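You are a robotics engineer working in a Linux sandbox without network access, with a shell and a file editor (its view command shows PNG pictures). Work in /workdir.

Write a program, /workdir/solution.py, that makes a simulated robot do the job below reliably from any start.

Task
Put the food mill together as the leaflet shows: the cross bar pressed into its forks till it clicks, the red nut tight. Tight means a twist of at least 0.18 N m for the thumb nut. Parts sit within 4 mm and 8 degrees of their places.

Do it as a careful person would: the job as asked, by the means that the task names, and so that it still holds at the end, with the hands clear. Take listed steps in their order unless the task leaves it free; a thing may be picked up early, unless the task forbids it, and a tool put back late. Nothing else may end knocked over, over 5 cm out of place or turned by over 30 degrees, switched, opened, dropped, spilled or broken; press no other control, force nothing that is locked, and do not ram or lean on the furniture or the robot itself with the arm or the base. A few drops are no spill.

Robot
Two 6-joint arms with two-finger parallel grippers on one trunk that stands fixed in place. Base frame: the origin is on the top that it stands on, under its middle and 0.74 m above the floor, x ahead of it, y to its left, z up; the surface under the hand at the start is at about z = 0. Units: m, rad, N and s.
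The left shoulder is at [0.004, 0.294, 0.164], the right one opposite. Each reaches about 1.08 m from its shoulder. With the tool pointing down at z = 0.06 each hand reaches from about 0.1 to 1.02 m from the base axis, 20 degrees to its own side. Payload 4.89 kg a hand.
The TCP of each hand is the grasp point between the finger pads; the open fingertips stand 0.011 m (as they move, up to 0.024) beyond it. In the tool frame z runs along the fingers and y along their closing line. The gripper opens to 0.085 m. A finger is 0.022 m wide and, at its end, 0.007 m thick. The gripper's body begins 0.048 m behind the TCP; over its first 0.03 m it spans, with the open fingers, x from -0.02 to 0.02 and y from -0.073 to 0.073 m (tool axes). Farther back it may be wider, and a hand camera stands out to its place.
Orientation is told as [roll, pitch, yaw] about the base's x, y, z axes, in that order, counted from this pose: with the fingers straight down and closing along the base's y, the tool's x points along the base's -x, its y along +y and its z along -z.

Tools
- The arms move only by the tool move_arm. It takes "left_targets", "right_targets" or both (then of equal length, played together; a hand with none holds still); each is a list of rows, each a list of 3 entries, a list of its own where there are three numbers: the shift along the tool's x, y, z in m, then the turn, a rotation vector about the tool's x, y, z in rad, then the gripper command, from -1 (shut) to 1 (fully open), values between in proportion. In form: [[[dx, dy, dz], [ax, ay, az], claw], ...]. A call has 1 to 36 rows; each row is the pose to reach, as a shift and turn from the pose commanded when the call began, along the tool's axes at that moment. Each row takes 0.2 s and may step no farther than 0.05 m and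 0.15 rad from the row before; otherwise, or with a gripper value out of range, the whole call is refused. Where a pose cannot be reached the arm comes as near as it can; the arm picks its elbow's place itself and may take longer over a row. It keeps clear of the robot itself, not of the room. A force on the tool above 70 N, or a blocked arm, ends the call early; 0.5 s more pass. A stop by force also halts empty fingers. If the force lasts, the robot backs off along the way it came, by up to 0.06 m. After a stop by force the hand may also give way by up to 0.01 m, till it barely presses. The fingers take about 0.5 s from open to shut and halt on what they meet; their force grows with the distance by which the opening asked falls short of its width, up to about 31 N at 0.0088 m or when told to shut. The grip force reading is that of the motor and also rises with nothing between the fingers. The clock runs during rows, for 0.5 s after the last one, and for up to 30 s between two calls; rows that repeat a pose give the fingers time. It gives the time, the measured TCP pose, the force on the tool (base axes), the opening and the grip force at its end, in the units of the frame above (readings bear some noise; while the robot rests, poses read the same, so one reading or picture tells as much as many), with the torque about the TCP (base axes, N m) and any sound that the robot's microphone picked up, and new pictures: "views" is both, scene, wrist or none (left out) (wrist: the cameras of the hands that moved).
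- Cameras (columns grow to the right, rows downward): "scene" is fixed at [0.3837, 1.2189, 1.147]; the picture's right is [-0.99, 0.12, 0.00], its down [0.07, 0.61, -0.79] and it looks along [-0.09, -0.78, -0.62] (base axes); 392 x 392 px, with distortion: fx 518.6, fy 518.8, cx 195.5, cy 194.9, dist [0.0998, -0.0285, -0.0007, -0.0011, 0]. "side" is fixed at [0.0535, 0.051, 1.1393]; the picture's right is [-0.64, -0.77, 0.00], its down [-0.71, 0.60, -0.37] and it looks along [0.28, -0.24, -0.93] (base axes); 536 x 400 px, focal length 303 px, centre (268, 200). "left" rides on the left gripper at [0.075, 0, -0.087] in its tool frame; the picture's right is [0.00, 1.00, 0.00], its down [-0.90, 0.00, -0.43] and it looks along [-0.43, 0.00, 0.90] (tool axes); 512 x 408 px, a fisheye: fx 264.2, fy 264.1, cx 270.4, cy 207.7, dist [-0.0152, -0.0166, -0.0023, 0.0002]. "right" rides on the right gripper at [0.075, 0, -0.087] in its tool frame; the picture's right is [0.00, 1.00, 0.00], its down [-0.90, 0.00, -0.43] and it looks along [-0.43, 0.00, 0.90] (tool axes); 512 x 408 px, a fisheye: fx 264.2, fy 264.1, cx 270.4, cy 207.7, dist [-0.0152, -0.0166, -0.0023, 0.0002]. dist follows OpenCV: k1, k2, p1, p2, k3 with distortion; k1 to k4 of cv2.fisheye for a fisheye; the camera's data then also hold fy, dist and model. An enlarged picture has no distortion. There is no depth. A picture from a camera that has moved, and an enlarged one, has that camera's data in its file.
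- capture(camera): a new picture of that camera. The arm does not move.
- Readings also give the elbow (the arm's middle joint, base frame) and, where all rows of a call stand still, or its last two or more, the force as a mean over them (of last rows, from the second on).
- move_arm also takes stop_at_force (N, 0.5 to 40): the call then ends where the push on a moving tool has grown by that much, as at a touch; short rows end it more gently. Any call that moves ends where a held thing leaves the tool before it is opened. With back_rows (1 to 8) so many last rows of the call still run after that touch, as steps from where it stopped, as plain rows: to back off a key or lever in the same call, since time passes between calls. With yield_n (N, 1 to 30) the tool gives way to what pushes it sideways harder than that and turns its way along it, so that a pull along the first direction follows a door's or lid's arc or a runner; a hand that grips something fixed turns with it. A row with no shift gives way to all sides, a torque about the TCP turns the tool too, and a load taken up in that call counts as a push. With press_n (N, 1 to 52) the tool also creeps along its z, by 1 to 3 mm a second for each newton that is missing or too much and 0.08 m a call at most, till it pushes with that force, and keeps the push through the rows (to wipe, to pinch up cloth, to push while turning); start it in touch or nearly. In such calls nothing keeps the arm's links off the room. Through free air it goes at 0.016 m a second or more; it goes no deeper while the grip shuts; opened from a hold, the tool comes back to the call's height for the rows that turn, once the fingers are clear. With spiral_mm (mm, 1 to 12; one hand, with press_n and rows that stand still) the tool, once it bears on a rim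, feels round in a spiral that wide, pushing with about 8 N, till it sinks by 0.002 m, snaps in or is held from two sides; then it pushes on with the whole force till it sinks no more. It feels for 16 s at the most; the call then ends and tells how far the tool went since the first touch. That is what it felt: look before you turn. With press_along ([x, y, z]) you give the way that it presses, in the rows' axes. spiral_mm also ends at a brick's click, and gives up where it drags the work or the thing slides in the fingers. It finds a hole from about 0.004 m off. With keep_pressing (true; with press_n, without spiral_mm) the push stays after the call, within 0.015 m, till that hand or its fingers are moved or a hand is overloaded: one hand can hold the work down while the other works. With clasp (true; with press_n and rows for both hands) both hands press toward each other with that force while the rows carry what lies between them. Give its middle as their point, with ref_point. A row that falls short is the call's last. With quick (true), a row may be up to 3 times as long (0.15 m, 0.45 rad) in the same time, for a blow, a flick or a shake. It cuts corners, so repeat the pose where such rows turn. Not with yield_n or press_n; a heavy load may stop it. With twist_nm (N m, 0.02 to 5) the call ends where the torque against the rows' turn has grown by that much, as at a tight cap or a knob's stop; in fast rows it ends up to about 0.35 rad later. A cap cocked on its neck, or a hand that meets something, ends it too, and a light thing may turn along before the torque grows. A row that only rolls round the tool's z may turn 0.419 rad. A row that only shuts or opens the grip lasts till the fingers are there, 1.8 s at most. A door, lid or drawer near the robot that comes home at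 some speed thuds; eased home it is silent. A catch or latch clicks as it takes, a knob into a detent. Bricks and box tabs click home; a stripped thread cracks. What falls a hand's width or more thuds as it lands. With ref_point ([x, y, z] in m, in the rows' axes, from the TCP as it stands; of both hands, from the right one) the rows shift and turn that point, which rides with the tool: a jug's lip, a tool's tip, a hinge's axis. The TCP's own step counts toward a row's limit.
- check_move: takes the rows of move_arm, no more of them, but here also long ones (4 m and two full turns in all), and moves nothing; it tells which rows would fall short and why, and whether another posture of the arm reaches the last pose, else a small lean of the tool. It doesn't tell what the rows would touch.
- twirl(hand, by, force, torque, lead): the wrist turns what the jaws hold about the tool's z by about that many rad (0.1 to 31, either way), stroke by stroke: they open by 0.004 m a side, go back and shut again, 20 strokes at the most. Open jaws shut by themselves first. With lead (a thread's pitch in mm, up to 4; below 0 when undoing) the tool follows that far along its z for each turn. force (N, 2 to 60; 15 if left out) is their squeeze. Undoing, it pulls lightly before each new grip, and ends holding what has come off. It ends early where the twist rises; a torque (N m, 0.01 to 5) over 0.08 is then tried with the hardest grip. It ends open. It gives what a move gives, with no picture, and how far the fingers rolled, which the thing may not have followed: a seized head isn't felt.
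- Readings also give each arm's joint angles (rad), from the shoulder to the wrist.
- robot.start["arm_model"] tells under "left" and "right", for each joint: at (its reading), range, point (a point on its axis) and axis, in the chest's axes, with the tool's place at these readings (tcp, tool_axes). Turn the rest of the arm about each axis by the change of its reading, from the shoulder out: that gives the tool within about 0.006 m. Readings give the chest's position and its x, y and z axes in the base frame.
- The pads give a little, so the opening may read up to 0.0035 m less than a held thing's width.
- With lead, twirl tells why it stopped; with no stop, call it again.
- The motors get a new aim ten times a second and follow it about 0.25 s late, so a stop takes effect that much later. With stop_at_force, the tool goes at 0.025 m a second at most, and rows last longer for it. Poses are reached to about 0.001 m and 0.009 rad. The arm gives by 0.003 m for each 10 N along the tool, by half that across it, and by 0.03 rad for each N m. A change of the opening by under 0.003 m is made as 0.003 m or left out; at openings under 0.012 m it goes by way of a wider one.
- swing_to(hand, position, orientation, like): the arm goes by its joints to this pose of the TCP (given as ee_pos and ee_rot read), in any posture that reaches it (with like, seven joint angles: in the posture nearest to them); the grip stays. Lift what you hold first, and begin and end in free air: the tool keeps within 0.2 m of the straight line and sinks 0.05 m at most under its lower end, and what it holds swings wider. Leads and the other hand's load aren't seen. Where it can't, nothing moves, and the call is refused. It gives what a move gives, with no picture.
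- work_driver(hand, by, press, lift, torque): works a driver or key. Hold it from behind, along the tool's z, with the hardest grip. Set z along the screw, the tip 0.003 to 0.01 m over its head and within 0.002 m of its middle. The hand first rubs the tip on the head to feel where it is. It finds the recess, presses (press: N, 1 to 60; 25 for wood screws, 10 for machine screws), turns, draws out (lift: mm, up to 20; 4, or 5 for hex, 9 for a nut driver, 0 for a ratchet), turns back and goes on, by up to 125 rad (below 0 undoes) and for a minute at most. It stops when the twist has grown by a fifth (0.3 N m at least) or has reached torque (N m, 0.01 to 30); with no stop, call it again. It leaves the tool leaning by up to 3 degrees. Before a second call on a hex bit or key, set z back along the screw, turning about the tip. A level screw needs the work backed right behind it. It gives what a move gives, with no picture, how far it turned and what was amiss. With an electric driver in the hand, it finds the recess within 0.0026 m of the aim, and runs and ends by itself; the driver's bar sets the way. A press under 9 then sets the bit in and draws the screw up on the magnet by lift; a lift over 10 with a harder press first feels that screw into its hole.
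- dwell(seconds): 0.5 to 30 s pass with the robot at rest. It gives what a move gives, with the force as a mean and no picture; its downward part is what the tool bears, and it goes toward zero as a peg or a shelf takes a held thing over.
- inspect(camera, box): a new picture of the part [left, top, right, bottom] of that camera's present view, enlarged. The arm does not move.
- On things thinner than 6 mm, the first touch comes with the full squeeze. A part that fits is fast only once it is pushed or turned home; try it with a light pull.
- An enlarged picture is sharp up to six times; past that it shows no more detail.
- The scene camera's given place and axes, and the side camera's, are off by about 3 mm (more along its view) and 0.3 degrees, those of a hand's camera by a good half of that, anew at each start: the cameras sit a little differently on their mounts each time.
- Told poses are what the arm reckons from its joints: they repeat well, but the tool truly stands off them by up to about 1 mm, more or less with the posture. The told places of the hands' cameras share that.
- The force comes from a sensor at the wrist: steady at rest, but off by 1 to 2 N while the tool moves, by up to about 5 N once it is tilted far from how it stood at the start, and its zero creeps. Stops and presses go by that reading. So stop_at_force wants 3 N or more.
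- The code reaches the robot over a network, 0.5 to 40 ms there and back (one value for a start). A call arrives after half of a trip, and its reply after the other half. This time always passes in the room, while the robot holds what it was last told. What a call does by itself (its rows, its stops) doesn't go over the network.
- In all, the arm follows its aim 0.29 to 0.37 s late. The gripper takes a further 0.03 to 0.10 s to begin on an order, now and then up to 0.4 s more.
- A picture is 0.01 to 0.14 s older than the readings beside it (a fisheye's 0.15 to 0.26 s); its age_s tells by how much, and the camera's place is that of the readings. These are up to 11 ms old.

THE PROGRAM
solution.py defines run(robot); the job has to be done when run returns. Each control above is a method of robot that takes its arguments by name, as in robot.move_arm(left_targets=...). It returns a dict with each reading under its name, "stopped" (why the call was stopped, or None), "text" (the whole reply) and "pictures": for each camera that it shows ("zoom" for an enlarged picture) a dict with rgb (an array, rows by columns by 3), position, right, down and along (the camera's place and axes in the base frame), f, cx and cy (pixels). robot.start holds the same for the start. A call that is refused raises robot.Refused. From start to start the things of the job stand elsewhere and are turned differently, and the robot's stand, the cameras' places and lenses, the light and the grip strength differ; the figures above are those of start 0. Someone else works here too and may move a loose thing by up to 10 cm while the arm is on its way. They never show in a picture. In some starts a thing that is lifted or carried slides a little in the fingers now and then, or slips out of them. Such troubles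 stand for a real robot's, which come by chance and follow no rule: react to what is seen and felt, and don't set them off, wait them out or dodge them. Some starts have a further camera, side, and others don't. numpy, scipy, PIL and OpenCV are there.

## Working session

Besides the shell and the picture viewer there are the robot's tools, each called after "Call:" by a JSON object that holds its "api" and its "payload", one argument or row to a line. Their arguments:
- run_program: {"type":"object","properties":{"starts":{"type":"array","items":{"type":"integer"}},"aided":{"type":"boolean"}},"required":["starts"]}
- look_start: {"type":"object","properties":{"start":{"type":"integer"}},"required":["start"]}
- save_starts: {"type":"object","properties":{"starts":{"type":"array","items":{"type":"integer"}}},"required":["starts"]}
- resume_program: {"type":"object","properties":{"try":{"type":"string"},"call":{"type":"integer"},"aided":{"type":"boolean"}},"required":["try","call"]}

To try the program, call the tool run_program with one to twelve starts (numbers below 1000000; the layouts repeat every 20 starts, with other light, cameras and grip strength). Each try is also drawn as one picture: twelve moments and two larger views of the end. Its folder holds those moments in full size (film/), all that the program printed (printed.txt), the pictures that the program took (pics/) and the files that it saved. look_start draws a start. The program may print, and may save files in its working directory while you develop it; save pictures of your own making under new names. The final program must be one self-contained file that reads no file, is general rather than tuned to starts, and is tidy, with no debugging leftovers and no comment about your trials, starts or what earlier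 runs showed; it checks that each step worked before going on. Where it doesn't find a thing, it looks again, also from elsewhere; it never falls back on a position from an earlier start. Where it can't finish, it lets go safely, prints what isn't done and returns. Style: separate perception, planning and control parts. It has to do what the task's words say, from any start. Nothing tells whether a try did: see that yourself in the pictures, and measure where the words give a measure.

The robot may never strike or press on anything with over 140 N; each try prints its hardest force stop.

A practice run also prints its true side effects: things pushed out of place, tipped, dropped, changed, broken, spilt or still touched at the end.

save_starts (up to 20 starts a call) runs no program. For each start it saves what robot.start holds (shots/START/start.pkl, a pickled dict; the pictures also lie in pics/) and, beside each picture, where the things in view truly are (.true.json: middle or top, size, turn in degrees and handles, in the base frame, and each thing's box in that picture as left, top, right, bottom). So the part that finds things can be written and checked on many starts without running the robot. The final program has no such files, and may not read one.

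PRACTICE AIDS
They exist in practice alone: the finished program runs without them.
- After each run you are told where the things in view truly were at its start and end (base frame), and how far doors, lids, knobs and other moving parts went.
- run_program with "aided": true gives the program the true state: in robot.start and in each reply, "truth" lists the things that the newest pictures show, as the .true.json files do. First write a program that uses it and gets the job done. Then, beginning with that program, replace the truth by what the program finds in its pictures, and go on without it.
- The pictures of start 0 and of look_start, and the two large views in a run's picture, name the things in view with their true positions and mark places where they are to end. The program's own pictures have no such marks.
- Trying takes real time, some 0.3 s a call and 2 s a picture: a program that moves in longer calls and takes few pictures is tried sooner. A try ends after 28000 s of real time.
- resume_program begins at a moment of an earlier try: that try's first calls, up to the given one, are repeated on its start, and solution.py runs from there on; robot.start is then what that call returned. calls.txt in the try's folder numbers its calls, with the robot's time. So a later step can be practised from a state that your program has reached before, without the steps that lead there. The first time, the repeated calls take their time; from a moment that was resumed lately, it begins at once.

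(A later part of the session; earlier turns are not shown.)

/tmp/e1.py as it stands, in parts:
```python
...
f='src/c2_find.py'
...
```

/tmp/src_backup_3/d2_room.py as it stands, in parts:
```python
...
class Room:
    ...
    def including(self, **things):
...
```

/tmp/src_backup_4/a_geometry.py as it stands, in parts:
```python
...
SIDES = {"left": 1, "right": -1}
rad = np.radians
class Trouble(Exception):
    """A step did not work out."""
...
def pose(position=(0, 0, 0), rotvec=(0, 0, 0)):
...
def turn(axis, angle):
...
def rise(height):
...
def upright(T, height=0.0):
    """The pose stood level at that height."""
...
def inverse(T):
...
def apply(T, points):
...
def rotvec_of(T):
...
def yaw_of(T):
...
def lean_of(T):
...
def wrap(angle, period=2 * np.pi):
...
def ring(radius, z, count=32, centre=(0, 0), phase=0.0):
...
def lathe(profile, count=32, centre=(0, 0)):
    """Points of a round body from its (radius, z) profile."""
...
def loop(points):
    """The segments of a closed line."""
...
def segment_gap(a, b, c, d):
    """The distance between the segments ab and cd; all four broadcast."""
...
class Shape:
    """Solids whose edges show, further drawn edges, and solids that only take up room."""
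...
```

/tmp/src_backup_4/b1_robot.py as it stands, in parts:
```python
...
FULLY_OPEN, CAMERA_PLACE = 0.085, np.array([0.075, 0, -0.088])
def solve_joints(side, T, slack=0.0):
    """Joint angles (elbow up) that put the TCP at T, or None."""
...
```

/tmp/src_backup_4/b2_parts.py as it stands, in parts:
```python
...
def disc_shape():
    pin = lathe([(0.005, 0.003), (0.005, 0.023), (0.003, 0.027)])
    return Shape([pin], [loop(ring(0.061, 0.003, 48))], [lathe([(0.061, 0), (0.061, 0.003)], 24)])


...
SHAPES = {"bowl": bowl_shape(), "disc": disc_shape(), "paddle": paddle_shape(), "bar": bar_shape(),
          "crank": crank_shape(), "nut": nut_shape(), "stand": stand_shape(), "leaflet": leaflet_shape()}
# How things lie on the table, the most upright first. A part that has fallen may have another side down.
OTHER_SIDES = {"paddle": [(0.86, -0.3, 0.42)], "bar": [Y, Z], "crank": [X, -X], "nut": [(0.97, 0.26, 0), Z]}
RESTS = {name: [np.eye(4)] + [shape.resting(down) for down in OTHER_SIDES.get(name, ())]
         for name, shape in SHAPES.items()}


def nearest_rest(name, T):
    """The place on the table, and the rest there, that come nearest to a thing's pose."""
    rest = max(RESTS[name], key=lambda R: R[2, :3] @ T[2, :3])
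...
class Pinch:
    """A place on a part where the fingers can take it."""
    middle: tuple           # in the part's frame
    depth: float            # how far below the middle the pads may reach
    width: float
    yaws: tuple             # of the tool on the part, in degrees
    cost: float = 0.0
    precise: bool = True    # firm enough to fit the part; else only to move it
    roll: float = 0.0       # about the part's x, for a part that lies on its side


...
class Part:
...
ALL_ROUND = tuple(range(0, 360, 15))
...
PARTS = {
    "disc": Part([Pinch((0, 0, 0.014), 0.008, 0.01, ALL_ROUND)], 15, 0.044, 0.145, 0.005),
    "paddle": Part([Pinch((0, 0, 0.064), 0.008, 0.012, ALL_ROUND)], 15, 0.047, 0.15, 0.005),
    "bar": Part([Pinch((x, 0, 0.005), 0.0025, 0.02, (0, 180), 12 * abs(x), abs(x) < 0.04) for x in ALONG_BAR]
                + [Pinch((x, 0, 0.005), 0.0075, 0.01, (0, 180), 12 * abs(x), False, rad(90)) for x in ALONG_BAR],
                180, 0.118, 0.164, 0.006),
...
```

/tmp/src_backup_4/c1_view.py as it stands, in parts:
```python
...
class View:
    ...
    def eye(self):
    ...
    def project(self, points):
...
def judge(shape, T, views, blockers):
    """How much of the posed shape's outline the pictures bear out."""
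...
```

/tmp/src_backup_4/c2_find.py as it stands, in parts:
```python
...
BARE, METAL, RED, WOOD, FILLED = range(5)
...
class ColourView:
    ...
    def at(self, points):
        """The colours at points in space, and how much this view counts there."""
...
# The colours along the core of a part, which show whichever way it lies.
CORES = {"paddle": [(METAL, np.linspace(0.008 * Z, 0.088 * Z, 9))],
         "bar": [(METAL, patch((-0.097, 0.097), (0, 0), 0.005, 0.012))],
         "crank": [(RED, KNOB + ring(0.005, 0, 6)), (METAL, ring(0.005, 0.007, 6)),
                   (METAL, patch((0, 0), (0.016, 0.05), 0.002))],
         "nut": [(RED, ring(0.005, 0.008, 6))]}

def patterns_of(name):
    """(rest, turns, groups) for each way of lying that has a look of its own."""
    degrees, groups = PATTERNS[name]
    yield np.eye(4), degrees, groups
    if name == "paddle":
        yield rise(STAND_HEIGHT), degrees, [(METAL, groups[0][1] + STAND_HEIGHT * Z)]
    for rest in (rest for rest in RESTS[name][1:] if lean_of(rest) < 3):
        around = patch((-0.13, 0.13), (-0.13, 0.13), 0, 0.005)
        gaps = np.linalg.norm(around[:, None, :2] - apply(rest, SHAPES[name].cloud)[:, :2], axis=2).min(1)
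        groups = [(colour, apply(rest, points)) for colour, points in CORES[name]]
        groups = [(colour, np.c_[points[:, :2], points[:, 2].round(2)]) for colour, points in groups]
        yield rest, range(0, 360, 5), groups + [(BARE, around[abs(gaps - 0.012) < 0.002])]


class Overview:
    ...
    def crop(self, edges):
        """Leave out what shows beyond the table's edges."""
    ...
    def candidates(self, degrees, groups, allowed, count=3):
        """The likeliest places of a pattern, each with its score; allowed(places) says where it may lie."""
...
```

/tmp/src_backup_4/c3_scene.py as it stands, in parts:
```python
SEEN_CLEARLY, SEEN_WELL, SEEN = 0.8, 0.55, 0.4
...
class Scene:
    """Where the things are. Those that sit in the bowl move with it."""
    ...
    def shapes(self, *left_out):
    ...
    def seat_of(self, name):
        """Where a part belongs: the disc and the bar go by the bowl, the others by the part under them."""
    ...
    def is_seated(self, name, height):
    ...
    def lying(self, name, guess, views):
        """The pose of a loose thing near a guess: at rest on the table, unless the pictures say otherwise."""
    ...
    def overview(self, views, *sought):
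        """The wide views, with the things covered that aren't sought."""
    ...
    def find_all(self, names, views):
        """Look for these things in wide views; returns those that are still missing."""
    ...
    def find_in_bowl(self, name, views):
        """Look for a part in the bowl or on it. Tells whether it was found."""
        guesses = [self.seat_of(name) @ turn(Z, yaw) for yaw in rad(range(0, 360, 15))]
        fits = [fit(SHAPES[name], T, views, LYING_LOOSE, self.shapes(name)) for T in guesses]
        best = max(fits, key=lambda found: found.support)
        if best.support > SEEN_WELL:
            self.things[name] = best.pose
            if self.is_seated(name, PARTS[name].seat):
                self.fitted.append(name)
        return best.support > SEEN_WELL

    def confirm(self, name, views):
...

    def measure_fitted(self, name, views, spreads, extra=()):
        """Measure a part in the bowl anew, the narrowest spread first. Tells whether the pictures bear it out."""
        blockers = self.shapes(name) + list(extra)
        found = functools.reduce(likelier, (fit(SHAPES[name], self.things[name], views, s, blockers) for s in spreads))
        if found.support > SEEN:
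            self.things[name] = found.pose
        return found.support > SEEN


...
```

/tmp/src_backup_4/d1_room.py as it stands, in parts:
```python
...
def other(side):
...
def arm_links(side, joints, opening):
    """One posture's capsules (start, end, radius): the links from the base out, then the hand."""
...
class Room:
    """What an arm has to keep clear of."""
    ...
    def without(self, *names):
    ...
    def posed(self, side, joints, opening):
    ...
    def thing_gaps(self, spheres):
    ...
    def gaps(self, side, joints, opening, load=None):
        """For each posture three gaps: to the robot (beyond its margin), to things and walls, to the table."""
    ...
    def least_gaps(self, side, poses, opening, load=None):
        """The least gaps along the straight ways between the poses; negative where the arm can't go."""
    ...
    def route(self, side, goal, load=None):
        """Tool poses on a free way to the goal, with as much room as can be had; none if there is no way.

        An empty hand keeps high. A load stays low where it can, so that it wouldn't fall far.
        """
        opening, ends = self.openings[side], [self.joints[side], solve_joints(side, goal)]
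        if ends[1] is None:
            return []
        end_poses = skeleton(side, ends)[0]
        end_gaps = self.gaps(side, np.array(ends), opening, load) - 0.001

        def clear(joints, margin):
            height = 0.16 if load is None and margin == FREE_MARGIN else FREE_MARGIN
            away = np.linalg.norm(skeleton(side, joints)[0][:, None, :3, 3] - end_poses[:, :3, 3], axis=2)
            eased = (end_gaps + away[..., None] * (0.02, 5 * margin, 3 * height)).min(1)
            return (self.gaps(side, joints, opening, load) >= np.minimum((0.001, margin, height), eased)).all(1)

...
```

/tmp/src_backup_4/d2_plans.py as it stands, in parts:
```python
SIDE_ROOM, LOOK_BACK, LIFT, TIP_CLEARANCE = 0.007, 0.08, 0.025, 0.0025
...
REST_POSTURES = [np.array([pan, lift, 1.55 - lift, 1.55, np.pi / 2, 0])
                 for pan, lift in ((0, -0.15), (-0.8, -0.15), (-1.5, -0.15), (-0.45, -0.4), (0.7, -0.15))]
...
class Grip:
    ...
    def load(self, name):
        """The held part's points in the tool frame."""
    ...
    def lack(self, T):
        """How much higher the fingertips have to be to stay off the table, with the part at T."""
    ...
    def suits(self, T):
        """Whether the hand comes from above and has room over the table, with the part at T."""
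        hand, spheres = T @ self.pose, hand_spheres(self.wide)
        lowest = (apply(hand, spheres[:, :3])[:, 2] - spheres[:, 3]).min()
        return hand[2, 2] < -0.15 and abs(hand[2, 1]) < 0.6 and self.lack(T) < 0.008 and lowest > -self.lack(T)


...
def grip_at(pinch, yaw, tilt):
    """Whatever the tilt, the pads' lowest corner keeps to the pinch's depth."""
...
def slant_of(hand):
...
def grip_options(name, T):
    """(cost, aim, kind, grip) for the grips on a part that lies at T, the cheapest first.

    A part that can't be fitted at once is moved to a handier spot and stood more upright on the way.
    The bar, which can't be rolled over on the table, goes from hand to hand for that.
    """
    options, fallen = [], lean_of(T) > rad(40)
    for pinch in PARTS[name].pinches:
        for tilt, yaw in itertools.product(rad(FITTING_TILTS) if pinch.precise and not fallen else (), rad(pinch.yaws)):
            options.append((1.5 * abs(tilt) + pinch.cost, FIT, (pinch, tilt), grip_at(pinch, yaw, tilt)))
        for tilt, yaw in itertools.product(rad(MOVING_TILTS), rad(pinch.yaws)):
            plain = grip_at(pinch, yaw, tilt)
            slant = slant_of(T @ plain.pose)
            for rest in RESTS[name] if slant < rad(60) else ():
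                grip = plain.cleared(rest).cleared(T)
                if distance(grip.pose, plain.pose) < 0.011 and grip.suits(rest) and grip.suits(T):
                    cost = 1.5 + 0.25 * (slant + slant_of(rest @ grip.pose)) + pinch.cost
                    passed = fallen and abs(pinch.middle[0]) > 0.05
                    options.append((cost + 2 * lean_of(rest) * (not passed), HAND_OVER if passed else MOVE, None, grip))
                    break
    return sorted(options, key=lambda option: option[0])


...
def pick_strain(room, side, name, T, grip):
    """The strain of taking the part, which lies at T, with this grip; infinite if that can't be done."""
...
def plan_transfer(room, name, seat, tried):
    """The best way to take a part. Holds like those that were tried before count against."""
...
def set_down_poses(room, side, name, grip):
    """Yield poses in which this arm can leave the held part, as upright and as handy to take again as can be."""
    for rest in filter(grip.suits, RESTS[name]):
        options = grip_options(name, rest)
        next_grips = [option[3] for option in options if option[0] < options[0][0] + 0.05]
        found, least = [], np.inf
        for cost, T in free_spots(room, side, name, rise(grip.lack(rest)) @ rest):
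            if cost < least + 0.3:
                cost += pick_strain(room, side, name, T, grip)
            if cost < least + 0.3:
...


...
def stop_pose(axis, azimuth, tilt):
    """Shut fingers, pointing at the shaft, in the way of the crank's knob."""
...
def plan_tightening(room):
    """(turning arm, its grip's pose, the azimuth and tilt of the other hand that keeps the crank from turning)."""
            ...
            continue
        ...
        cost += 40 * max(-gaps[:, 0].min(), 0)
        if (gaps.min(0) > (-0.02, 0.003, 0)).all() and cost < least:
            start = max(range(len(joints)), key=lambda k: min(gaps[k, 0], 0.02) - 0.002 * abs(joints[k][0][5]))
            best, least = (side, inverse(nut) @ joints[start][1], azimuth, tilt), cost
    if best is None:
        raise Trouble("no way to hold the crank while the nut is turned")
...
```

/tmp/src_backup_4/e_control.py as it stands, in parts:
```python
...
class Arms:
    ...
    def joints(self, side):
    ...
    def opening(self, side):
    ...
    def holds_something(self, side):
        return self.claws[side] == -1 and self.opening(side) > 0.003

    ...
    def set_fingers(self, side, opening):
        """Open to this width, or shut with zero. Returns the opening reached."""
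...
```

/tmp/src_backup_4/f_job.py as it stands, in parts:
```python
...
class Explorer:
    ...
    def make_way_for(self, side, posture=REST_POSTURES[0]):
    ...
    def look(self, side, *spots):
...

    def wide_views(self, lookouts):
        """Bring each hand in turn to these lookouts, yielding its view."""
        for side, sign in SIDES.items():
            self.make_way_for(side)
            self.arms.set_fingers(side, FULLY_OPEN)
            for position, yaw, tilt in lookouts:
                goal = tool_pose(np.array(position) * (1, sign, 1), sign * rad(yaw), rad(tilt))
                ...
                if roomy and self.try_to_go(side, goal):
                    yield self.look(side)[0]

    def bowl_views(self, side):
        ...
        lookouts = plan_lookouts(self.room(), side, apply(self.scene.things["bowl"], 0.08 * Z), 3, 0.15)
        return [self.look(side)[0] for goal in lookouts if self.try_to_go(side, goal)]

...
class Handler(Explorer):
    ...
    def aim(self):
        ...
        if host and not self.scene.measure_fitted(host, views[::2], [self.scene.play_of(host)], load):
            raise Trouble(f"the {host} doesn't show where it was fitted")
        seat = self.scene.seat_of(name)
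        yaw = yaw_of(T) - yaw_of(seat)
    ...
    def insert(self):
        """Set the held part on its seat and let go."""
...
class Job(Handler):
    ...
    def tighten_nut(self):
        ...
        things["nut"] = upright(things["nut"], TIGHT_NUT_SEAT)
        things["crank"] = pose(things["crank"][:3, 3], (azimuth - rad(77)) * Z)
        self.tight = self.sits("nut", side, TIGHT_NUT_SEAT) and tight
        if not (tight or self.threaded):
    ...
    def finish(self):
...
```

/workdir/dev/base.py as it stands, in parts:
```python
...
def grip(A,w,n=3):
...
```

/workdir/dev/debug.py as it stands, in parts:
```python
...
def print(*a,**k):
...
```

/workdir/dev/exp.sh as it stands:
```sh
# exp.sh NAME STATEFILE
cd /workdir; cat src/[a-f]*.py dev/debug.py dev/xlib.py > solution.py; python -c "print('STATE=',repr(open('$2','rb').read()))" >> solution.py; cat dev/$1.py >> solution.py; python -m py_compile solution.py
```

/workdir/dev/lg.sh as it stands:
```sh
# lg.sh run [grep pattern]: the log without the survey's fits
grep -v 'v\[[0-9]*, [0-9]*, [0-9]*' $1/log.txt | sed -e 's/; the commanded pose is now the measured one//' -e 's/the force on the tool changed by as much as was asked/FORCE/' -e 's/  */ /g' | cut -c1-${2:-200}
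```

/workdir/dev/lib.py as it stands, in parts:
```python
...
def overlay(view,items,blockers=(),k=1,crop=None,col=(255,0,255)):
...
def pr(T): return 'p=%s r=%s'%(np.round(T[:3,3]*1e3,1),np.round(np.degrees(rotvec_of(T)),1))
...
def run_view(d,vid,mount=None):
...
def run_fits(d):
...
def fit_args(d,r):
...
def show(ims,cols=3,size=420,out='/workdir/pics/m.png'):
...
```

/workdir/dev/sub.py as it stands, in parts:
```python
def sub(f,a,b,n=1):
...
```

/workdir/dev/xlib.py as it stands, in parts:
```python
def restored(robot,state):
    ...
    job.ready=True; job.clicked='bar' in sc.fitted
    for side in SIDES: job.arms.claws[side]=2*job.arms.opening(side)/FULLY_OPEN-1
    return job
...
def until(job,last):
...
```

```bash
cd /workdir; ls runs/036_start87 | grep -v "^v[0-9]"; sed -n '191,195p' runs/036_start87/calls.txt | cut -c1-600; grep -c . runs/036_start87/calls.txt; grep -l "meet the other\|would meet" runs/0[23]*/log.txt; grep -h "would meet" runs/0[3]*/log.txt | cut -c1-260
```

```text
calls.txt
film
film.png
fits.pkl
log.txt
pics
printed.txt
solution.py
state.pkl
state1.pkl
state2.pkl
state3.pkl
state4.pkl
state5.pkl
state6.pkl
191 407.9 s move_arm
192 409.4 s move_arm
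193 413.6 s move_arm
194 414.7 s move_arm
195 419.4 s move_arm
227
runs/036_start87/log.txt
c193 t414 move r n20  p=[241.2 112.2 265.1] F=[ 0.9 -0.6 -0.1] open=39.9 right hand out of reach, approached as far as the arm can: row 17 (row 17: the arm would meet the other arm; short by 0.016 m and 0.0 rad)
c194 t415 move r n5  p=[240.  109.7 265.9] F=[ 0.4 -0.1  0.6] open=39.9 right hand out of reach, approached as far as the arm can: row 2 (row 2: the arm would meet the other arm; short by 0.017 m and 0.0 rad)
```

```bash
cd /workdir; sh dev/lg.sh runs/036_start87 200 | grep -B8 -m1 "> tighten_nut"; cat > dev/t24.py <<'E'
exec(open('/workdir/dev/lib.py').read())
d='/workdir/runs/036_start87'
s=pickle.load(open(d+'/state6.pkl','rb')); F=run_fits(d)
th=dict(s['things'])
for n,r in F.items():
    if r['name']=='nut' and 0.149<r['pose'][2,3]<0.158: th['nut']=r['pose']; print(n,pr(r['pose'])); break
room=Room(th,s['walls'],{k:REST_POSTURES[0] for k in SIDES},{k:0.04 for k in SIDES})
print(plan_tightening(room)[0])
az=np.arctan2(106.7-127.5,282.1-205); stop=stop_pose(th['nut'][:3,3],az,rad(70)); print(pr(stop), pr(stop@rise(-0.07)))
ql=solve_joints('left',stop); print(ql)
work=room.without('nut','paddle').posed('left',ql,0)
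L=arm_links('left',ql,0)
for yaw in rad(ALL_ROUND[1::2]):
  for p in ((0.2412,0.1122,0.2651),(0.205,0.127,0.24)):
    T=pose(p)@pose(rotvec=rotvec_of(upright(th['nut'])@grip_at(PARTS['nut'].pinches[0],yaw,0).pose)); q=solve_joints('right',T)
    if q is None: continue
    R=arm_links('right',q,0.04)
    g=np.array([[segment_gap(np.array(a),np.array(b),np.array(c),np.array(e))-r-r2 for c,e,r2 in L] for a,b,r in R])
    i,j=np.unravel_index(g.argmin(),g.shape)
    print(np.degrees(yaw).round(),p,q.round(2),'model',work.gaps('right',q,0.04)[0,0].round(3),'min',g.min().round(3),'right link',i,'left link',j)
E
OMP_NUM_THREADS=1 python dev/t24.py
```

```text
c183 t390 move l n9 {'stop_at_force': 4} p=[208.3 128.7 181.5] F=[-0.1 0.3 0.1] open=26.7 
c184 t391 move l n3 p=[208.3 128.7 181.4] F=[0.1 0.5 0. ] open=39.9 
c185 t393 move l n5 p=[222. 137. 259.7] F=[ 0.3 0.5 -1.4] open=39.9 
> sits nut left
 fit119 bowl v[67] sup 0.86 p=[205.1 127.6 -2.4] r=[ -0. 0.1 -92.1] | d p=[-0.2 -0.1 -0.2] r=[ 0. 0. -0.]
 fit120 nut v[67, 68] sup 0.90 p=[205.4 127.2 151.9] r=[ 1.2 -1.2 -17.1] | d p=[ 0.5 0.6 -0.1] r=[ 1.3 -1. -0.1]
 fit121 nut v[67, 68] sup 0.92 p=[204.4 126.4 150.3] r=[ 0.3 -0.9 -16.9] | d p=[-0.3 -0.5 -1.7] r=[ 0.4 -0.9 0.1]
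## Done: fit the nut.
> tighten_nut
120 p=[205.4 127.2 151.9] r=[  1.2  -1.2 -17.1]
left
p=[282.7 106.3 160. ] r=[ -14.5 -109.3  -10.1] p=[346.2  89.2 183.9] r=[ -14.5 -109.3  -10.1]
[0.4668 0.4743 1.6485 0.9078 1.3799 0.0704]
15.0 (0.2412, 0.1122, 0.2651) [1.   0.15 1.62 1.77 1.57 1.04] model -0.022 min 0.016 right link 7 left link 3
15.0 (0.205, 0.127, 0.24) [1.07 0.17 1.66 1.83 1.57 1.11] model -0.047 min -0.009 right link 7 left link 3
45.0 (0.2412, 0.1122, 0.2651) [1.   0.15 1.62 1.77 1.57 0.52] model -0.022 min 0.016 right link 7 left link 3
45.0 (0.205, 0.127, 0.24) [1.07 0.17 1.66 1.83 1.57 0.59] model -0.047 min -0.009 right link 7 left link 3
75.0 (0.2412, 0.1122, 0.2651) [ 1.    0.15  1.62  1.77  1.57 -0.01] model -0.022 min 0.016 right link 7 left link 3
75.0 (0.205, 0.127, 0.24) [1.07 0.17 1.66 1.83 1.57 0.06] model -0.047 min -0.009 right link 7 left link 3
105.0 (0.2412, 0.1122, 0.2651) [ 1.    0.15  1.62  1.77  1.57 -0.53] model -0.022 min 0.016 right link 7 left link 3
105.0 (0.205, 0.127, 0.24) [ 1.07  0.17  1.66  1.83  1.57 -0.46] model -0.047 min -0.009 right link 7 left link 3
135.0 (0.2412, 0.1122, 0.2651) [ 1.    0.15  1.62  1.77  1.57 -1.06] model -0.022 min 0.016 right link 7 left link 3
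135.0 (0.205, 0.127, 0.24) [ 1.07  0.17  1.66  1.83  1.57 -0.98] model -0.047 min -0.009 right link 7 left link 3
165.0 (0.2412, 0.1122, 0.2651) [ 1.    0.15  1.62  1.77  1.57 -1.58] model -0.022 min 0.016 right link 7 left link 3
165.0 (0.205, 0.127, 0.24) [ 1.07  0.17  1.66  1.83  1.57 -1.51] model -0.047 min -0.009 right link 7 left link 3
195.0 (0.2412, 0.1122, 0.2651) [ 1.    0.15  1.62  1.77  1.57 -2.1 ] model -0.022 min 0.016 right link 7 left link 3
195.0 (0.205, 0.127, 0.24) [ 1.07  0.17  1.66  1.83  1.57 -2.03] model -0.047 min -0.009 right link 7 left link 3
225.0 (0.2412, 0.1122, 0.2651) [ 1.    0.15  1.62  1.77  1.57 -2.63] model -0.022 min 0.016 right link 7 left link 3
225.0 (0.205, 0.127, 0.24) [ 1.07  0.17  1.66  1.83  1.57 -2.56] model -0.047 min -0.009 right link 7 left link 3
285.0 (0.2412, 0.1122, 0.2651) [1.   0.15 1.62 1.77 1.57 2.61] model -0.022 min 0.016 right link 7 left link 3
285.0 (0.205, 0.127, 0.24) [1.07 0.17 1.66 1.83 1.57 2.68] model -0.047 min -0.009 right link 7 left link 3
315.0 (0.2412, 0.1122, 0.2651) [1.   0.15 1.62 1.77 1.57 2.09] model -0.022 min 0.016 right link 7 left link 3
315.0 (0.205, 0.127, 0.24) [1.07 0.17 1.66 1.83 1.57 2.16] model -0.047 min -0.009 right link 7 left link 3
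345.0 (0.2412, 0.1122, 0.2651) [1.   0.15 1.62 1.77 1.57 1.56] model -0.022 min 0.016 right link 7 left link 3
345.0 (0.205, 0.127, 0.24) [1.07 0.17 1.66 1.83 1.57 1.63] model -0.047 min -0.009 right link 7 left link 3
```

```bash
cd /workdir; ls runs/036_start87/film | head -30
```

```text
00_0s.png
01_27s.png
02_73s.png
03_97s.png
04_128s.png
05_158s.png
06_202s.png
07_239s.png
08_304s.png
09_377s.png
10_450s.png
11_667s.png
```

```bash
cd /workdir; cat > /tmp/p1.py <<'E'
exec(open('/workdir/dev/sub.py').read())
# colour check in the bowl
sub('c2_find.py','''CORES = {"paddle": [(METAL''','''CORES = {"disc": [(METAL, lathe([(0.02, 0), (0.04, 0)], 16))],
         "paddle": [(METAL''')
sub('c2_find.py','''def patterns_of(name):''','''def shows_core(name, T, views):
    """Whether the core of a part at T shows its colours in any of the wide views."""
    return any(all(view.at(apply(T, points))[0][:, colour].mean() > 0.6 for colour, points in CORES[name])
               for view in map(ColourView, views))


def patterns_of(name):''')
sub('c3_scene.py','''        if best.support > SEEN_WELL:
            self.things[name] = best.pose
            if self.is_seated(name, PARTS[name].seat):
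                self.fitted.append(name)
        return best.support > SEEN_WELL
''','''        if best.support < SEEN_WELL or not shows_core(name, best.pose, views):
            return False
        self.things[name] = best.pose
        if self.is_seated(name, PARTS[name].seat):
            self.fitted.append(name)
        return True
''')
sub('c3_scene.py','''    def measure_fitted(self''','''    def follow_crank(self, views):
        """Find how far the crank has turned, and the paddle with it."""
        crank, blockers = self.things["crank"], self.shapes("crank", "paddle")
        fits = [judge(SHAPES["crank"], crank @ turn(Z, yaw), views, blockers) for yaw in rad(range(0, 360, 2))]
        best = max(fits, key=lambda found: found.support)
        if best.support > SEEN:
            self.things |= {name: best.pose @ inverse(crank) @ self.things[name] for name in ("crank", "paddle")}

    def measure_fitted(self''')
sub('f_job.py','''        things["crank"] = pose(things["crank"][:3, 3], (azimuth - rad(77)) * Z)
''','''        self.scene.follow_crank(self.look(side))
''')
# host missing
sub('f_job.py','''            raise Trouble(f"the {host} doesn't show where it was fitted")
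''','''            if host == self.scene.fitted[-1]:
                self.scene.fitted.pop()
            raise Trouble(f"the {host} doesn't show where it was fitted")
''')
# tightening: the pose above
sub('d2_plans.py','''        if (gaps.min(0) > (-0.02, 0.003, 0)).all() and cost < least:
            start = max(range(len(joints)), key=lambda k: min(gaps[k, 0], 0.02) - 0.002 * abs(joints[k][0][5]))
            best, least = (side, inverse(nut) @ joints[start][1], azimuth, tilt), cost
''','''        start = joints[np.argmax(np.minimum(gaps[:, 0], 0.02) - [0.002 * abs(q[5]) for q, _ in joints])][1]
        above = work.least_gaps(side, [start @ rise(-LOOK_BACK)], 0.04)
        if (gaps.min(0) > (-0.02, 0.003, 0)).all() and (above > 0.01).all() and cost < least:
            best, least = (side, inverse(nut) @ start, azimuth, tilt), cost
''')
sub('d1_room.py','''        if ends[1] is None:
            return []
''','''        if ends[1] is None or self.gaps(side, ends[1], opening)[0, 0] < -0.005:
            return []
''')
# open the fingers only at the lookouts
sub('f_job.py','''    def wide_views(self, lookouts):''','''    def wide_view(self, side):
        self.arms.set_fingers(side, FULLY_OPEN)
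        return self.look(side)[0]

    def wide_views(self, lookouts):''')
sub('f_job.py','''            self.make_way_for(side)
            self.arms.set_fingers(side, FULLY_OPEN)
            for position''','''            self.make_way_for(side)
            for position''')
sub('f_job.py','''                    yield self.look(side)[0]''','''                    yield self.wide_view(side)''')
sub('f_job.py','''        self.make_way_for(side)
        self.arms.set_fingers(side, FULLY_OPEN)
        lookouts''','''        self.make_way_for(side)
        lookouts''')
sub('f_job.py','''[self.look(side)[0] for goal in lookouts''','''[self.wide_view(side) for goal in lookouts''')
E
python /tmp/p1.py; cat > dev/t25.py <<'E'
exec(open('/workdir/dev/lib.py').read())
for d in sorted(glob.glob('/workdir/runs/03[56]_start*')):
    if '89' in d: continue
    F=run_fits(d); f=pickle.load(open(d+'/state.pkl','rb')); out=[]
    # core colours on every 'sits' view
    for name,lo,hi in (('disc',.04,.05),('paddle',.043,.052),('bar',.112,.122),('crank',.126,.136),('nut',.143,.156)):
        r=[r for r in F.values() if r['name']==name and lo<r['pose'][2,3]<hi and r['frame'] is None and r['support']>0.5][0]
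        s,g,vs,sp,bl,fr=fit_args(d,r); out.append('%s %d'%(name,shows_core(name,r['pose'],vs[:1])))
    r=[r for r in F.values() if r['name']=='nut'][-1]; s,g,vs,sp,bl,fr=fit_args(d,r)
    sc=Scene(); sc.things=dict(f['things']); sc.fitted=list(f['fitted']); y0=yaw_of(sc.things['crank']); t=time.time(); sc.follow_crank(vs[:1])
    print(d[-7:],out,'crank turned %.0f'%np.degrees(wrap(yaw_of(sc.things['crank'])-y0)),'sup %.2f'%judge(SHAPES['crank'],sc.things['crank'],vs[:1],sc.shapes('crank','paddle')).support,'%.1fs'%(time.time()-t))
E
OMP_NUM_THREADS=1 python dev/t25.py; OMP_NUM_THREADS=1 python dev/t23.py | cut -c1-70
```

```text
start73 ['disc 1', 'paddle 1', 'bar 1', 'crank 1', 'nut 1'] crank turned 8 sup 0.80 1.6s
start74 ['disc 1', 'paddle 1', 'bar 1', 'crank 1', 'nut 1'] crank turned 10 sup 0.77 1.6s
start76 ['disc 1', 'paddle 1', 'bar 1', 'crank 1', 'nut 1'] crank turned 10 sup 0.75 1.6s
start77 ['disc 1', 'paddle 1', 'bar 1', 'crank 1', 'nut 1'] crank turned 12 sup 0.70 1.6s
start78 ['disc 1', 'paddle 1', 'bar 1', 'crank 1', 'nut 1'] crank turned 8 sup 0.70 1.6s
start79 ['disc 1', 'paddle 1', 'bar 1', 'crank 1', 'nut 1'] crank turned 8 sup 0.86 1.7s
start80 ['disc 1', 'paddle 1', 'bar 1', 'crank 1', 'nut 1'] crank turned 10 sup 0.73 1.6s
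start81 ['disc 1', 'paddle 1', 'bar 1', 'crank 1', 'nut 1'] crank turned 2 sup 0.68 1.6s
start82 ['disc 1', 'paddle 1', 'bar 1', 'crank 1', 'nut 1'] crank turned 10 sup 0.81 1.6s
start83 ['disc 1', 'paddle 1', 'bar 1', 'crank 1', 'nut 1'] crank turned 10 sup 0.68 1.7s
start84 ['disc 1', 'paddle 1', 'bar 1', 'crank 1', 'nut 1'] crank turned 10 sup 0.75 1.8s
start92 ['disc 1', 'paddle 1', 'bar 1', 'crank 1', 'nut 1'] crank turned 12 sup 0.73 1.8s
start85 ['disc 1', 'paddle 1', 'bar 1', 'crank 1', 'nut 1'] crank turned 12 sup 0.54 1.7s
start86 ['disc 1', 'paddle 1', 'bar 1', 'crank 1', 'nut 1'] crank turned 12 sup 0.68 1.7s
start87 ['disc 1', 'paddle 1', 'bar 1', 'crank 1', 'nut 1'] crank turned 10 sup 0.66 1.7s
start88 ['disc 1', 'paddle 1', 'bar 1', 'crank 1', 'nut 1'] crank turned 10 sup 0.82 1.8s
start90 ['disc 1', 'paddle 1', 'bar 1', 'crank 1', 'nut 1'] crank turned 8 sup 0.78 1.8s
start91 ['disc 1', 'paddle 1', 'bar 1', 'crank 1', 'nut 1'] crank turned 8 sup 0.80 1.8s
start93 ['disc 1', 'paddle 1', 'bar 1', 'crank 1', 'nut 1'] crank turned 8 sup 0.73 1.7s
start94 ['disc 1', 'paddle 1', 'bar 1', 'crank 1', 'nut 1'] crank turned 10 sup 0.85 1.7s
start95 ['disc 1', 'paddle 1', 'bar 1', 'crank 1', 'nut 1'] crank turned 12 sup 0.51 1.7s
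start96 ['disc 1', 'paddle 1', 'bar 1', 'crank 1', 'nut 1'] crank turned 12 sup 0.55 1.7s
start97 ['disc 1', 'paddle 1', 'bar 1', 'crank 1', 'nut 1'] crank turned 10 sup 0.66 1.7s
start80 0 right az -20 tilt 70 hold -0.002 look 0.029 out 0.045 [  -13
start81 1 left az -140 tilt 70 hold -0.001 look 0.029 out 0.045 [-18 -
start82 2 left az -40 tilt 80 hold -0.001 look 0.028 out 0.044 [-19 -1
start83 3 right az -10 tilt 70 hold 0.000 look 0.030 out 0.046 [-18 -1
start84 4 left az -130 tilt 70 hold -0.002 look 0.029 out 0.045 [-18 -
start85 5 left az -10 tilt 80 hold 0.003 look 0.030 out 0.046 [   -8  
start86 6 right az -10 tilt 80 hold 0.003 look 0.031 out 0.046 [ -9   
start87 7 left az -10 tilt 80 hold 0.003 look 0.031 out 0.046 [-10 -18
start88 8 right az -30 tilt 70 hold -0.002 look 0.029 out 0.045 [ -2  
start90 10 left az 50 tilt 70 hold -0.001 look 0.029 out 0.045 [-18 -1
start91 11 right az -10 tilt 80 hold 0.003 look 0.030 out 0.046 [-18  
start92 12 left az -10 tilt 70 hold -0.001 look 0.030 out 0.046 [-18 -
start93 13 left az -120 tilt 70 hold -0.002 look 0.029 out 0.045 [  -1
start73 13 right az -10 tilt 80 hold -0.002 look 0.027 out 0.043 [   -
start94 14 left az -120 tilt 70 hold 0.004 look 0.033 out 0.047 [   -8
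start74 14 right az -10 tilt 80 hold 0.003 look 0.031 out 0.046 [-18  
start95 15 right az 30 tilt 70 hold -0.001 look 0.030 out 0.046 [  -18
start76 16 left az -150 tilt 80 hold 0.002 look 0.030 out 0.046 [ -2 -
start96 16 left az -150 tilt 80 hold 0.002 look 0.030 out 0.045 [ -2 -
start77 17 left az -150 tilt 80 hold 0.001 look 0.029 out 0.045 [-17  
start97 17 left az -160 tilt 80 hold 0.000 look 0.029 out 0.045 [-12  
start78 18 left az 150 tilt 70 hold 0.002 look 0.032 out 0.047 [  -16 
start79 19 left az -130 tilt 70 hold -0.001 look 0.030 out 0.046 [  -1
```

```bash
cd /workdir; cat > /tmp/p2.py <<'E'
exec(open('/workdir/dev/sub.py').read())
sub('c3_scene.py','''        crank, blockers = self.things["crank"], self.shapes("crank", "paddle")
        fits = [judge(SHAPES["crank"], crank @ turn(Z, yaw), views, blockers) for yaw in rad(range(0, 360, 2))]
        best = max(fits, key=lambda found: found.support)
        if best.support > SEEN:
            self.things |= {name: best.pose @ inverse(crank) @ self.things[name] for name in ("crank", "paddle")}
''','''        crank, blockers = self.things["crank"], self.shapes("crank", "paddle")
        turns = [upright(crank) @ turn(Z, yaw) @ inverse(upright(crank)) for yaw in rad(range(0, 360, 2))]
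        best = max(turns, key=lambda T: judge(SHAPES["crank"], T @ crank, views, blockers).support)
        self.things |= {name: best @ self.things[name] for name in ("crank", "paddle")}
''')
E
python /tmp/p2.py; cp -r src /tmp/src_backup_5; cat > /tmp/p3.py <<'E'
exec(open('/workdir/dev/sub.py').read())
sub('b2_parts.py','''OTHER_SIDES = {"paddle": [(0.86, -0.3, 0.42)], "bar": [Y, Z], "crank": [X, -X], "nut": [(0.97, 0.26, 0), Z]}
''','''OTHER_SIDES = {"disc": [(0, 0.4, 0.92)], "paddle": [(0.86, -0.3, 0.42)], "bar": [Y, Z], "crank": [X, -X],
               "nut": [(0.97, 0.26, 0), Z]}
''')
E
python /tmp/p3.py; cat > dev/t26.py <<'E'
exec(open('/workdir/dev/lib.py').read())
d='/workdir/runs/036_start89'
print([pr(R) for R in RESTS['disc']],np.degrees(lean_of(RESTS['disc'][1])))
s=pickle.load(open(d+'/state1.pkl','rb')); sc=Scene(); sc.things,sc.fitted,sc.edges,sc.walls=s['things'],s['fitted'],s['edges'],s['walls']
vs=[run_view(d,k) for k in range(13,19)]; sc.things.pop('disc')
ov=sc.overview(vs,'disc'); ov.crop(sc.edges)
for rest,deg,groups in patterns_of('disc'):
    for score,place in ov.candidates(deg,groups,lambda p:np.ones(len(p),bool)):
        f=sc.lying('disc',place@rest,vs); print('%.2f'%score,pr(place),'sup %.2f'%f.support,pr(f.pose),pr(nearest_rest('disc',f.pose)[0]))
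print(sc.find_all(['disc'],vs),pr(sc.things.get('disc',np.eye(4))))
T=sc.things['disc']; ims=[]
for v in vs[:3]+[run_view(d,19)]:
    im=overlay(v,[(SHAPES['disc'],T)],[],k=4); c=(v.project(T[:3,3])*4).astype(int); ims.append(im[max(c[1]-200,0):c[1]+200,max(c[0]-200,0):c[0]+200])
show(ims,2)
E
OMP_NUM_THREADS=1 python dev/t26.py
```

```text
['p=[0. 0. 0.] r=[0. 0. 0.]', 'p=[-0.5 -5.2 26.1] r=[-156.7   15.4   -0. ]'] 157.42268979293544
0.46 p=[611. 164.   0.] r=[0. 0. 0.] sup 0.56 p=[609.1 164.6  -0.1] r=[-0.  0.  0.] p=[609.1 164.6   0. ] r=[0. 0. 0.]
0.21 p=[611. 194.   0.] r=[0. 0. 0.] sup 0.56 p=[609.7 177.   19.8] r=[ 0.2 18.8 -0.2] p=[609.7 177.    0. ] r=[ 0.   0.  -0.2]
0.19 p=[623. 134.   0.] r=[0. 0. 0.] sup 0.40 p=[620.2 147.8  -5.8] r=[ 3.5 13.6 -0.3] p=[620.2 147.8   0. ] r=[ 0.   0.  -0.3]
0.90 p=[608.8 163.3   0. ] r=[ 0.  0. 95.] sup 1.00 p=[609.  170.6  25.6] r=[-116.5 -115.2   25.2] p=[603.8 170.1   0. ] r=[  0.    0.  100.6]
0.74 p=[595.4 190.5   0. ] r=[ 0.  0. 50.] sup 0.67 p=[611.9 184.1  26.4] r=[-148.6  -56.9   14.3] p=[608.1 187.6   0. ] r=[ 0.   0.  53.2]
0.65 p=[626.5 187.6   0. ] r=[  0.   0. -35.] sup 0.56 p=[628.9 181.1  26.7] r=[-146.6   59.1   -8.8] p=[632.1 185.2   0. ] r=[  0.    0.  -32.7]
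[] p=[609.  170.6  25.6] r=[-116.5 -115.2   25.2]
```

View /workdir/pics/m.png

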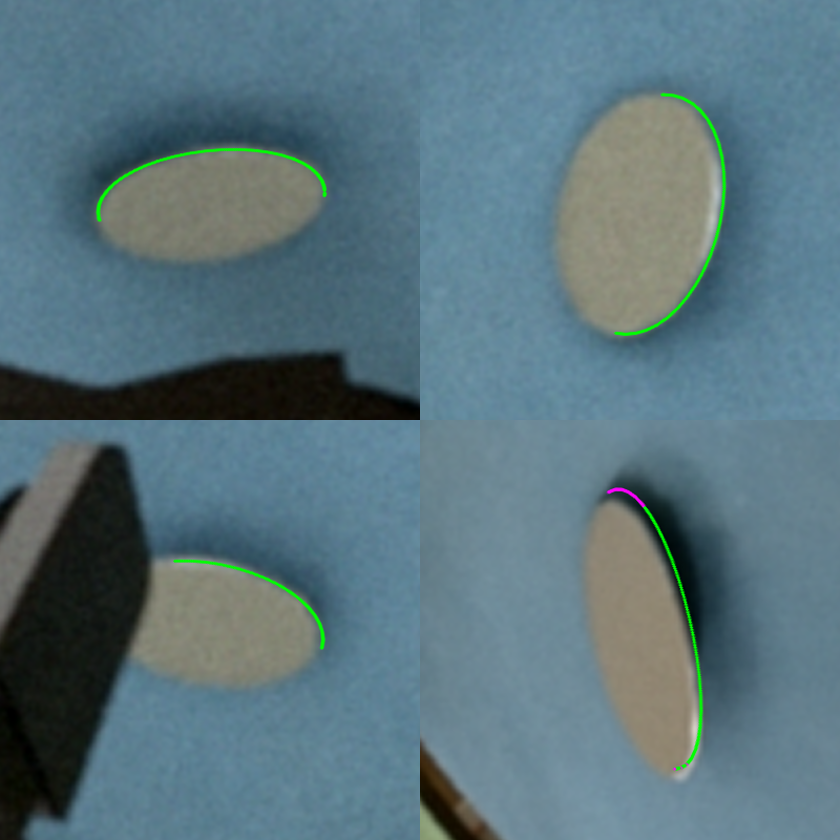

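```bash
cd /workdir; cat > /tmp/p4.py <<'E'
exec(open('/workdir/dev/sub.py').read())
sub('b2_parts.py','''    return Shape([pin], [loop(ring(0.061, 0.003, 48))], [lathe([(0.061, 0), (0.061, 0.003)], 24)])''',
'''    rims = [loop(ring(0.061, 0.003, 48)), loop(ring(0.06, 0, 48))]
    return Shape([pin], rims, [lathe([(0.061, 0), (0.061, 0.003)], 24)])''')
sub('b2_parts.py','''         for name, shape in SHAPES.items()}

''','''         for name, shape in SHAPES.items()}
# How parts may be let go: as they lie, but a disc that is held by its rim leans on its far edge.
RELEASES = RESTS | {"disc": [np.eye(4), pose(0.026 * Z, rad(-25) * X)]}

''')
sub('b2_parts.py','''    roll: float = 0.0       # about the part's x, for a part that lies on its side
''','''    roll: float = 0.0       # about the part's x, for a part that doesn't lie upright
    slant: float = 60       # of the hand from the vertical at the most, in degrees
''')
sub('b2_parts.py','''    "disc": Part([Pinch((0, 0, 0.014), 0.008, 0.01, ALL_ROUND)], 15, 0.044, 0.145, 0.005),''',
'''    "disc": Part([Pinch((0, 0, 0.014), 0.008, 0.01, ALL_ROUND),
                  Pinch((0, -0.048, 0.0015), 0.014, 0.003, (0, 180), 0, False, rad(90), 75)], 15, 0.044, 0.145, 0.005),''')
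sub('d2_plans.py','''        return hand[2, 2] < -0.15 and abs(hand[2, 1]) < 0.6 and self.lack(T) < 0.008 and lowest > -self.lack(T)
''','''        from_above = hand[2, 2] < -0.15 and (abs(hand[2, 1]) < 0.6 or self.width < 0.005)
        return from_above and self.lack(T) < 0.008 and lowest > -self.lack(T)
''')
sub('d2_plans.py','for rest in RESTS[name] if slant < rad(60) else ():','for rest in RELEASES[name] if slant < rad(pinch.slant) else ():')
sub('d2_plans.py','filter(grip.suits, RESTS[name])','filter(grip.suits, RELEASES[name])')
sub('e_control.py','self.opening(side) > 0.003','self.opening(side) > 0.0015')
E
python /tmp/p4.py; cat >> dev/t26.py <<'E'
room=Room(dict(sc.things),sc.walls,{k:REST_POSTURES[0] for k in SIDES},{k:0.085 for k in SIDES})
for c,aim,kind,g in grip_options('disc',T): print('%.2f'%c,aim,g.width,pr(T@g.pose),'slant %.0f'%np.degrees(slant_of(T@g.pose)),[round(pick_strain(room,s,'disc',T,g),2) for s in SIDES])
t=time.time(); p=plan_transfer(room,'disc',sc.seat_of('disc'),[]); print(p.side,p.aim,time.time()-t)
q=solve_joints(p.side,rise(0.025)@T@p.grip.pose); r2=room.without('disc').posed(p.side,q,0.003).posed(other(p.side),p.rest,0.085)
for Q in set_down_poses(r2,p.side,'disc',p.grip):
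    t=time.time(); w=r2.route(p.side,rise(0.035)@Q@p.grip.pose,p.grip.load('disc')); print(pr(Q),len(w),max([W[2,3] for W in w]+[0]),time.time()-t)
# how often is a random pin-down disc takeable?
rng=np.random.default_rng(1); ok=n=0
for k in range(150):
    P=pose((rng.uniform(.15,.6),rng.uniform(-.55,.4),0),Z*rng.uniform(0,7))@RESTS['disc'][1]
    r=room.without('disc')
    if r.thing_gaps(np.insert(apply(P,SHAPES['disc'].cloud),3,0,1)[None])[0]<0.01 or np.hypot(P[0,3]-.06,abs(P[1,3])-.42)<.17: continue
    n+=1
    try: plan_transfer(r.including(disc=P),'disc',sc.seat_of('disc'),[]); ok+=1
    except Trouble: pass
print(ok,n)
E
OMP_NUM_THREADS=1 python dev/t26.py
```

```text
['p=[0. 0. 0.] r=[0. 0. 0.]', 'p=[-0.5 -5.2 26.1] r=[-156.7   15.4   -0. ]'] 157.42268979293544
0.46 p=[611. 164.   0.] r=[0. 0. 0.] sup 0.56 p=[609.1 164.6  -0.1] r=[-0.  0.  0.] p=[609.1 164.6   0. ] r=[0. 0. 0.]
0.21 p=[611. 194.   0.] r=[0. 0. 0.] sup 0.56 p=[609.6 177.   20. ] r=[-0.2 18.9 -0.2] p=[609.6 177.    0. ] r=[ 0.   0.  -0.2]
0.19 p=[623. 134.   0.] r=[0. 0. 0.] sup 0.40 p=[620.2 147.8  -5.8] r=[ 3.5 13.6 -0.3] p=[620.2 147.8   0. ] r=[ 0.   0.  -0.3]
0.90 p=[608.8 163.3   0. ] r=[ 0.  0. 95.] sup 1.00 p=[608.1 170.2  25.6] r=[-113.3 -119.    25.8] p=[603.  169.4   0. ] r=[  0.    0.  104.1]
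0.74 p=[595.4 190.5   0. ] r=[ 0.  0. 50.] sup 0.66 p=[608.9 178.7  19.4] r=[-149.9  -60.7   27.6] p=[601.9 178.8   0. ] r=[ 0.   0.  57.2]
0.65 p=[626.5 187.6   0. ] r=[  0.   0. -35.] sup 0.41 p=[628.2 181.2  26.7] r=[-146.5   59.4   -8.9] p=[631.4 185.3   0. ] r=[  0.    0.  -32.9]
[] p=[608.1 170.2  25.6] r=[-113.3 -119.    25.8]
2.95 move 0.003 p=[548.5 167.7  48.5] r=[-88.8  81.8 -57.3] slant 68 [inf, inf]
2.95 move 0.003 p=[548.5 167.7  48.5] r=[81.7 88.8 57.2] slant 68 [inf, inf]
2.95 move 0.003 p=[549.  164.7  48.5] r=[-91.8  73.9 -47.2] slant 68 [np.float64(0.43), inf]
2.95 move 0.003 p=[549.  164.7  48.5] r=[78.  96.8 66.9] slant 68 [np.float64(0.43), inf]
2.96 move 0.003 p=[548.6 170.8  48.2] r=[84.7 80.6 47.6] slant 69 [inf, np.float64(0.19)]
2.96 move 0.003 p=[548.6 170.8  48.2] r=[-85.1  89.4 -67.6] slant 69 [inf, np.float64(0.19)]
2.96 move 0.003 p=[550.  161.7  48.2] r=[-93.9  65.9 -37.1] slant 69 [inf, inf]
2.96 move 0.003 p=[550.  161.7  48.2] r=[ 73.4 104.6  76.6] slant 69 [np.float64(0.43), inf]
2.97 move 0.003 p=[549.3 173.8  47.8] r=[86.8 72.2 38.2] slant 70 [inf, np.float64(0.36)]
2.97 move 0.003 p=[549.3 173.8  47.8] r=[-80.4  96.7 -77.9] slant 70 [inf, np.float64(0.36)]
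2.98 move 0.003 p=[551.5 159.1  47.8] r=[-95.2  57.8 -27.2] slant 70 [inf, inf]
2.98 move 0.003 p=[551.5 159.1  47.8] r=[ 67.9 112.   86.5] slant 70 [inf, inf]
right move 0.2671694755554199
p=[500.  50.  26.] r=[  -8.7   32.6 -146.9] 28 0.17321636172504754 0.1632390022277832
p=[380.  50.  26.] r=[ -0.  -39.  175.7] 34 0.2632834095974764 0.5057063102722168
35 70
```

```bash
cd /workdir; cat > dev/x_pin.py <<'E'

def run(robot):
    job=restored(robot,STATE)
    job.scene.things.pop('disc')
    until(job,'fit the disc')
    job.finish()
E
sh dev/exp.sh x_pin runs/036_start89/state1.pkl; sed -n '39,43p' runs/036_start89/calls.txt
```

```text
39 106.8 s move_arm
40 117.8 s move_arm
41 122.3 s move_arm
42 126.6 s move_arm
43 129.4 s move_arm
```

Call:
{"api": "resume_program", "payload": {
  "try": "036_start89",
  "call": 41
}}

```text
start 89: the program ran to its end; ended at 129 s after 28 calls; force stops 0; side effects: none; picture: runs/037_start89/film.png
truly, at the start (base frame, m): food mill bowl middle [0.433, -0.154, 0.064], turned -4.0 degrees; sieve disc middle [0.19, -0.533, 0.014], turned -18.0 degrees; paddle middle [0.455, -0.543, 0.056], turned -82.0 degrees; mill crank middle [0.228, -0.17, 0.02], turned -27.0 degrees; cross bar middle [0.16, 0.114, 0.005], turned -59.0 degrees; thumb nut middle [0.441, -0.593, 0.008], turned 149.0 degrees; paddle stand middle [0.485, -0.4, 0.016], turned -90.0 degrees; leaflet middle [0.679, -0.258, 0.133], turned -90.0 degrees
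truly, at the end (base frame, m): food mill bowl middle [0.433, -0.154, 0.064], turned -4.0 degrees; sieve disc middle [0.601, 0.171, 0.014], turned 151.0 degrees; paddle middle [0.455, -0.543, 0.056], turned -82.0 degrees; mill crank middle [0.228, -0.17, 0.02], turned -27.0 degrees; cross bar middle [0.16, 0.114, 0.005], turned -59.0 degrees; thumb nut middle [0.441, -0.593, 0.008], turned 149.0 degrees; leaflet middle [0.679, -0.258, 0.133], turned -90.0 degrees; paddle stand middle [0.485, -0.4, 0.016], turned -90.0 degrees
Trying again: move_arm was refused: 1.0070588235294116 is not a number from -1 to 1.
Trying again: move_arm was refused: 1.0070588235294116 is not a number from -1 to 1.
Trying again: move_arm was refused: 1.0070588235294116 is not a number from -1 to 1.
Trying again: move_arm was refused: 1.0070588235294116 is not a number from -1 to 1.
Trying again: move_arm was refused: 1.0070588235294116 is not a number from -1 to 1.
Trying again: move_arm was refused: 1.0070588235294116 is not a number from -1 to 1.
Trying again: move_arm was refused: 1.0070588235294116 is not a number from -1 to 1.
Trying again: move_arm was refused: 1.0070588235294116 is not a number from -1 to 1.
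Trying again: move_arm was refused: 1.0070588235294116 is not a number from -1 to 1.
Trying again: move_arm was refused: 1.0070588235294116 is not a number from -1 to 1.
Trying again: move_arm was refused: 1.0070588235294116 is not a number from -1 to 1.
Trying again: move_arm was refused: 1.0070588235294116 is not a number from -1 to 1.
Trying again: move_arm was refused: 1.0070588235294116 is not a number from -1 to 1.
Trying again: move_arm was refused: 1.0070588235294116 is not a number from -1 to 1.
Trying again: move_arm was refused: 1.0070588235294116 is not a number from -1 to 1.
Trying again: move_arm was refused: 1.0070588235294116 is not a number from -1 to 1.
Trying again: move_arm was refused: 1.0070588235294116 is not a number from -1 to 1.
Trying again: move_arm was refused: 1.0070588235294116 is not a number from -1 to 1.
Trying again: move_arm was refused: 1.0070588235294116 is not a number from -1 to 1.
Trying again: move_arm was refused: 1.0070588235294116 is not a number from -1 to 1.
Trying again: move_arm was refused: 1.0070588235294116 is not a number from -1 to 1.
Trying again: move_arm was refused: 1.0070588235294116 is not a number from -1 to 1.
Trying again: move_arm was refused: 1.0070588235294116 is not a number from -1 to 1.
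Trying again: move_arm was refused: 1.0070588235294116 is not a number from -1 to 1.
Trying again: move_arm was refused: 1.0070588235294116 is not a number from -1 to 1.
Trying again: move_arm was refused: 1.0070588235294116 is not a number from -1 to 1.
Trying again: move_arm was refused: 1.0070588235294116 is not a number from -1 to 1.
STUCK too many tries to fit the disc
```

```bash
cd /workdir; sed -i 's|job.arms.claws\[side\]=2\*job.arms.opening(side)/FULLY_OPEN-1|job.arms.claws[side]=min(1.0,2*job.arms.opening(side)/FULLY_OPEN-1)|' dev/xlib.py; sh dev/exp.sh x_pin runs/036_start89/state1.pkl
```

```text
(no output)
```

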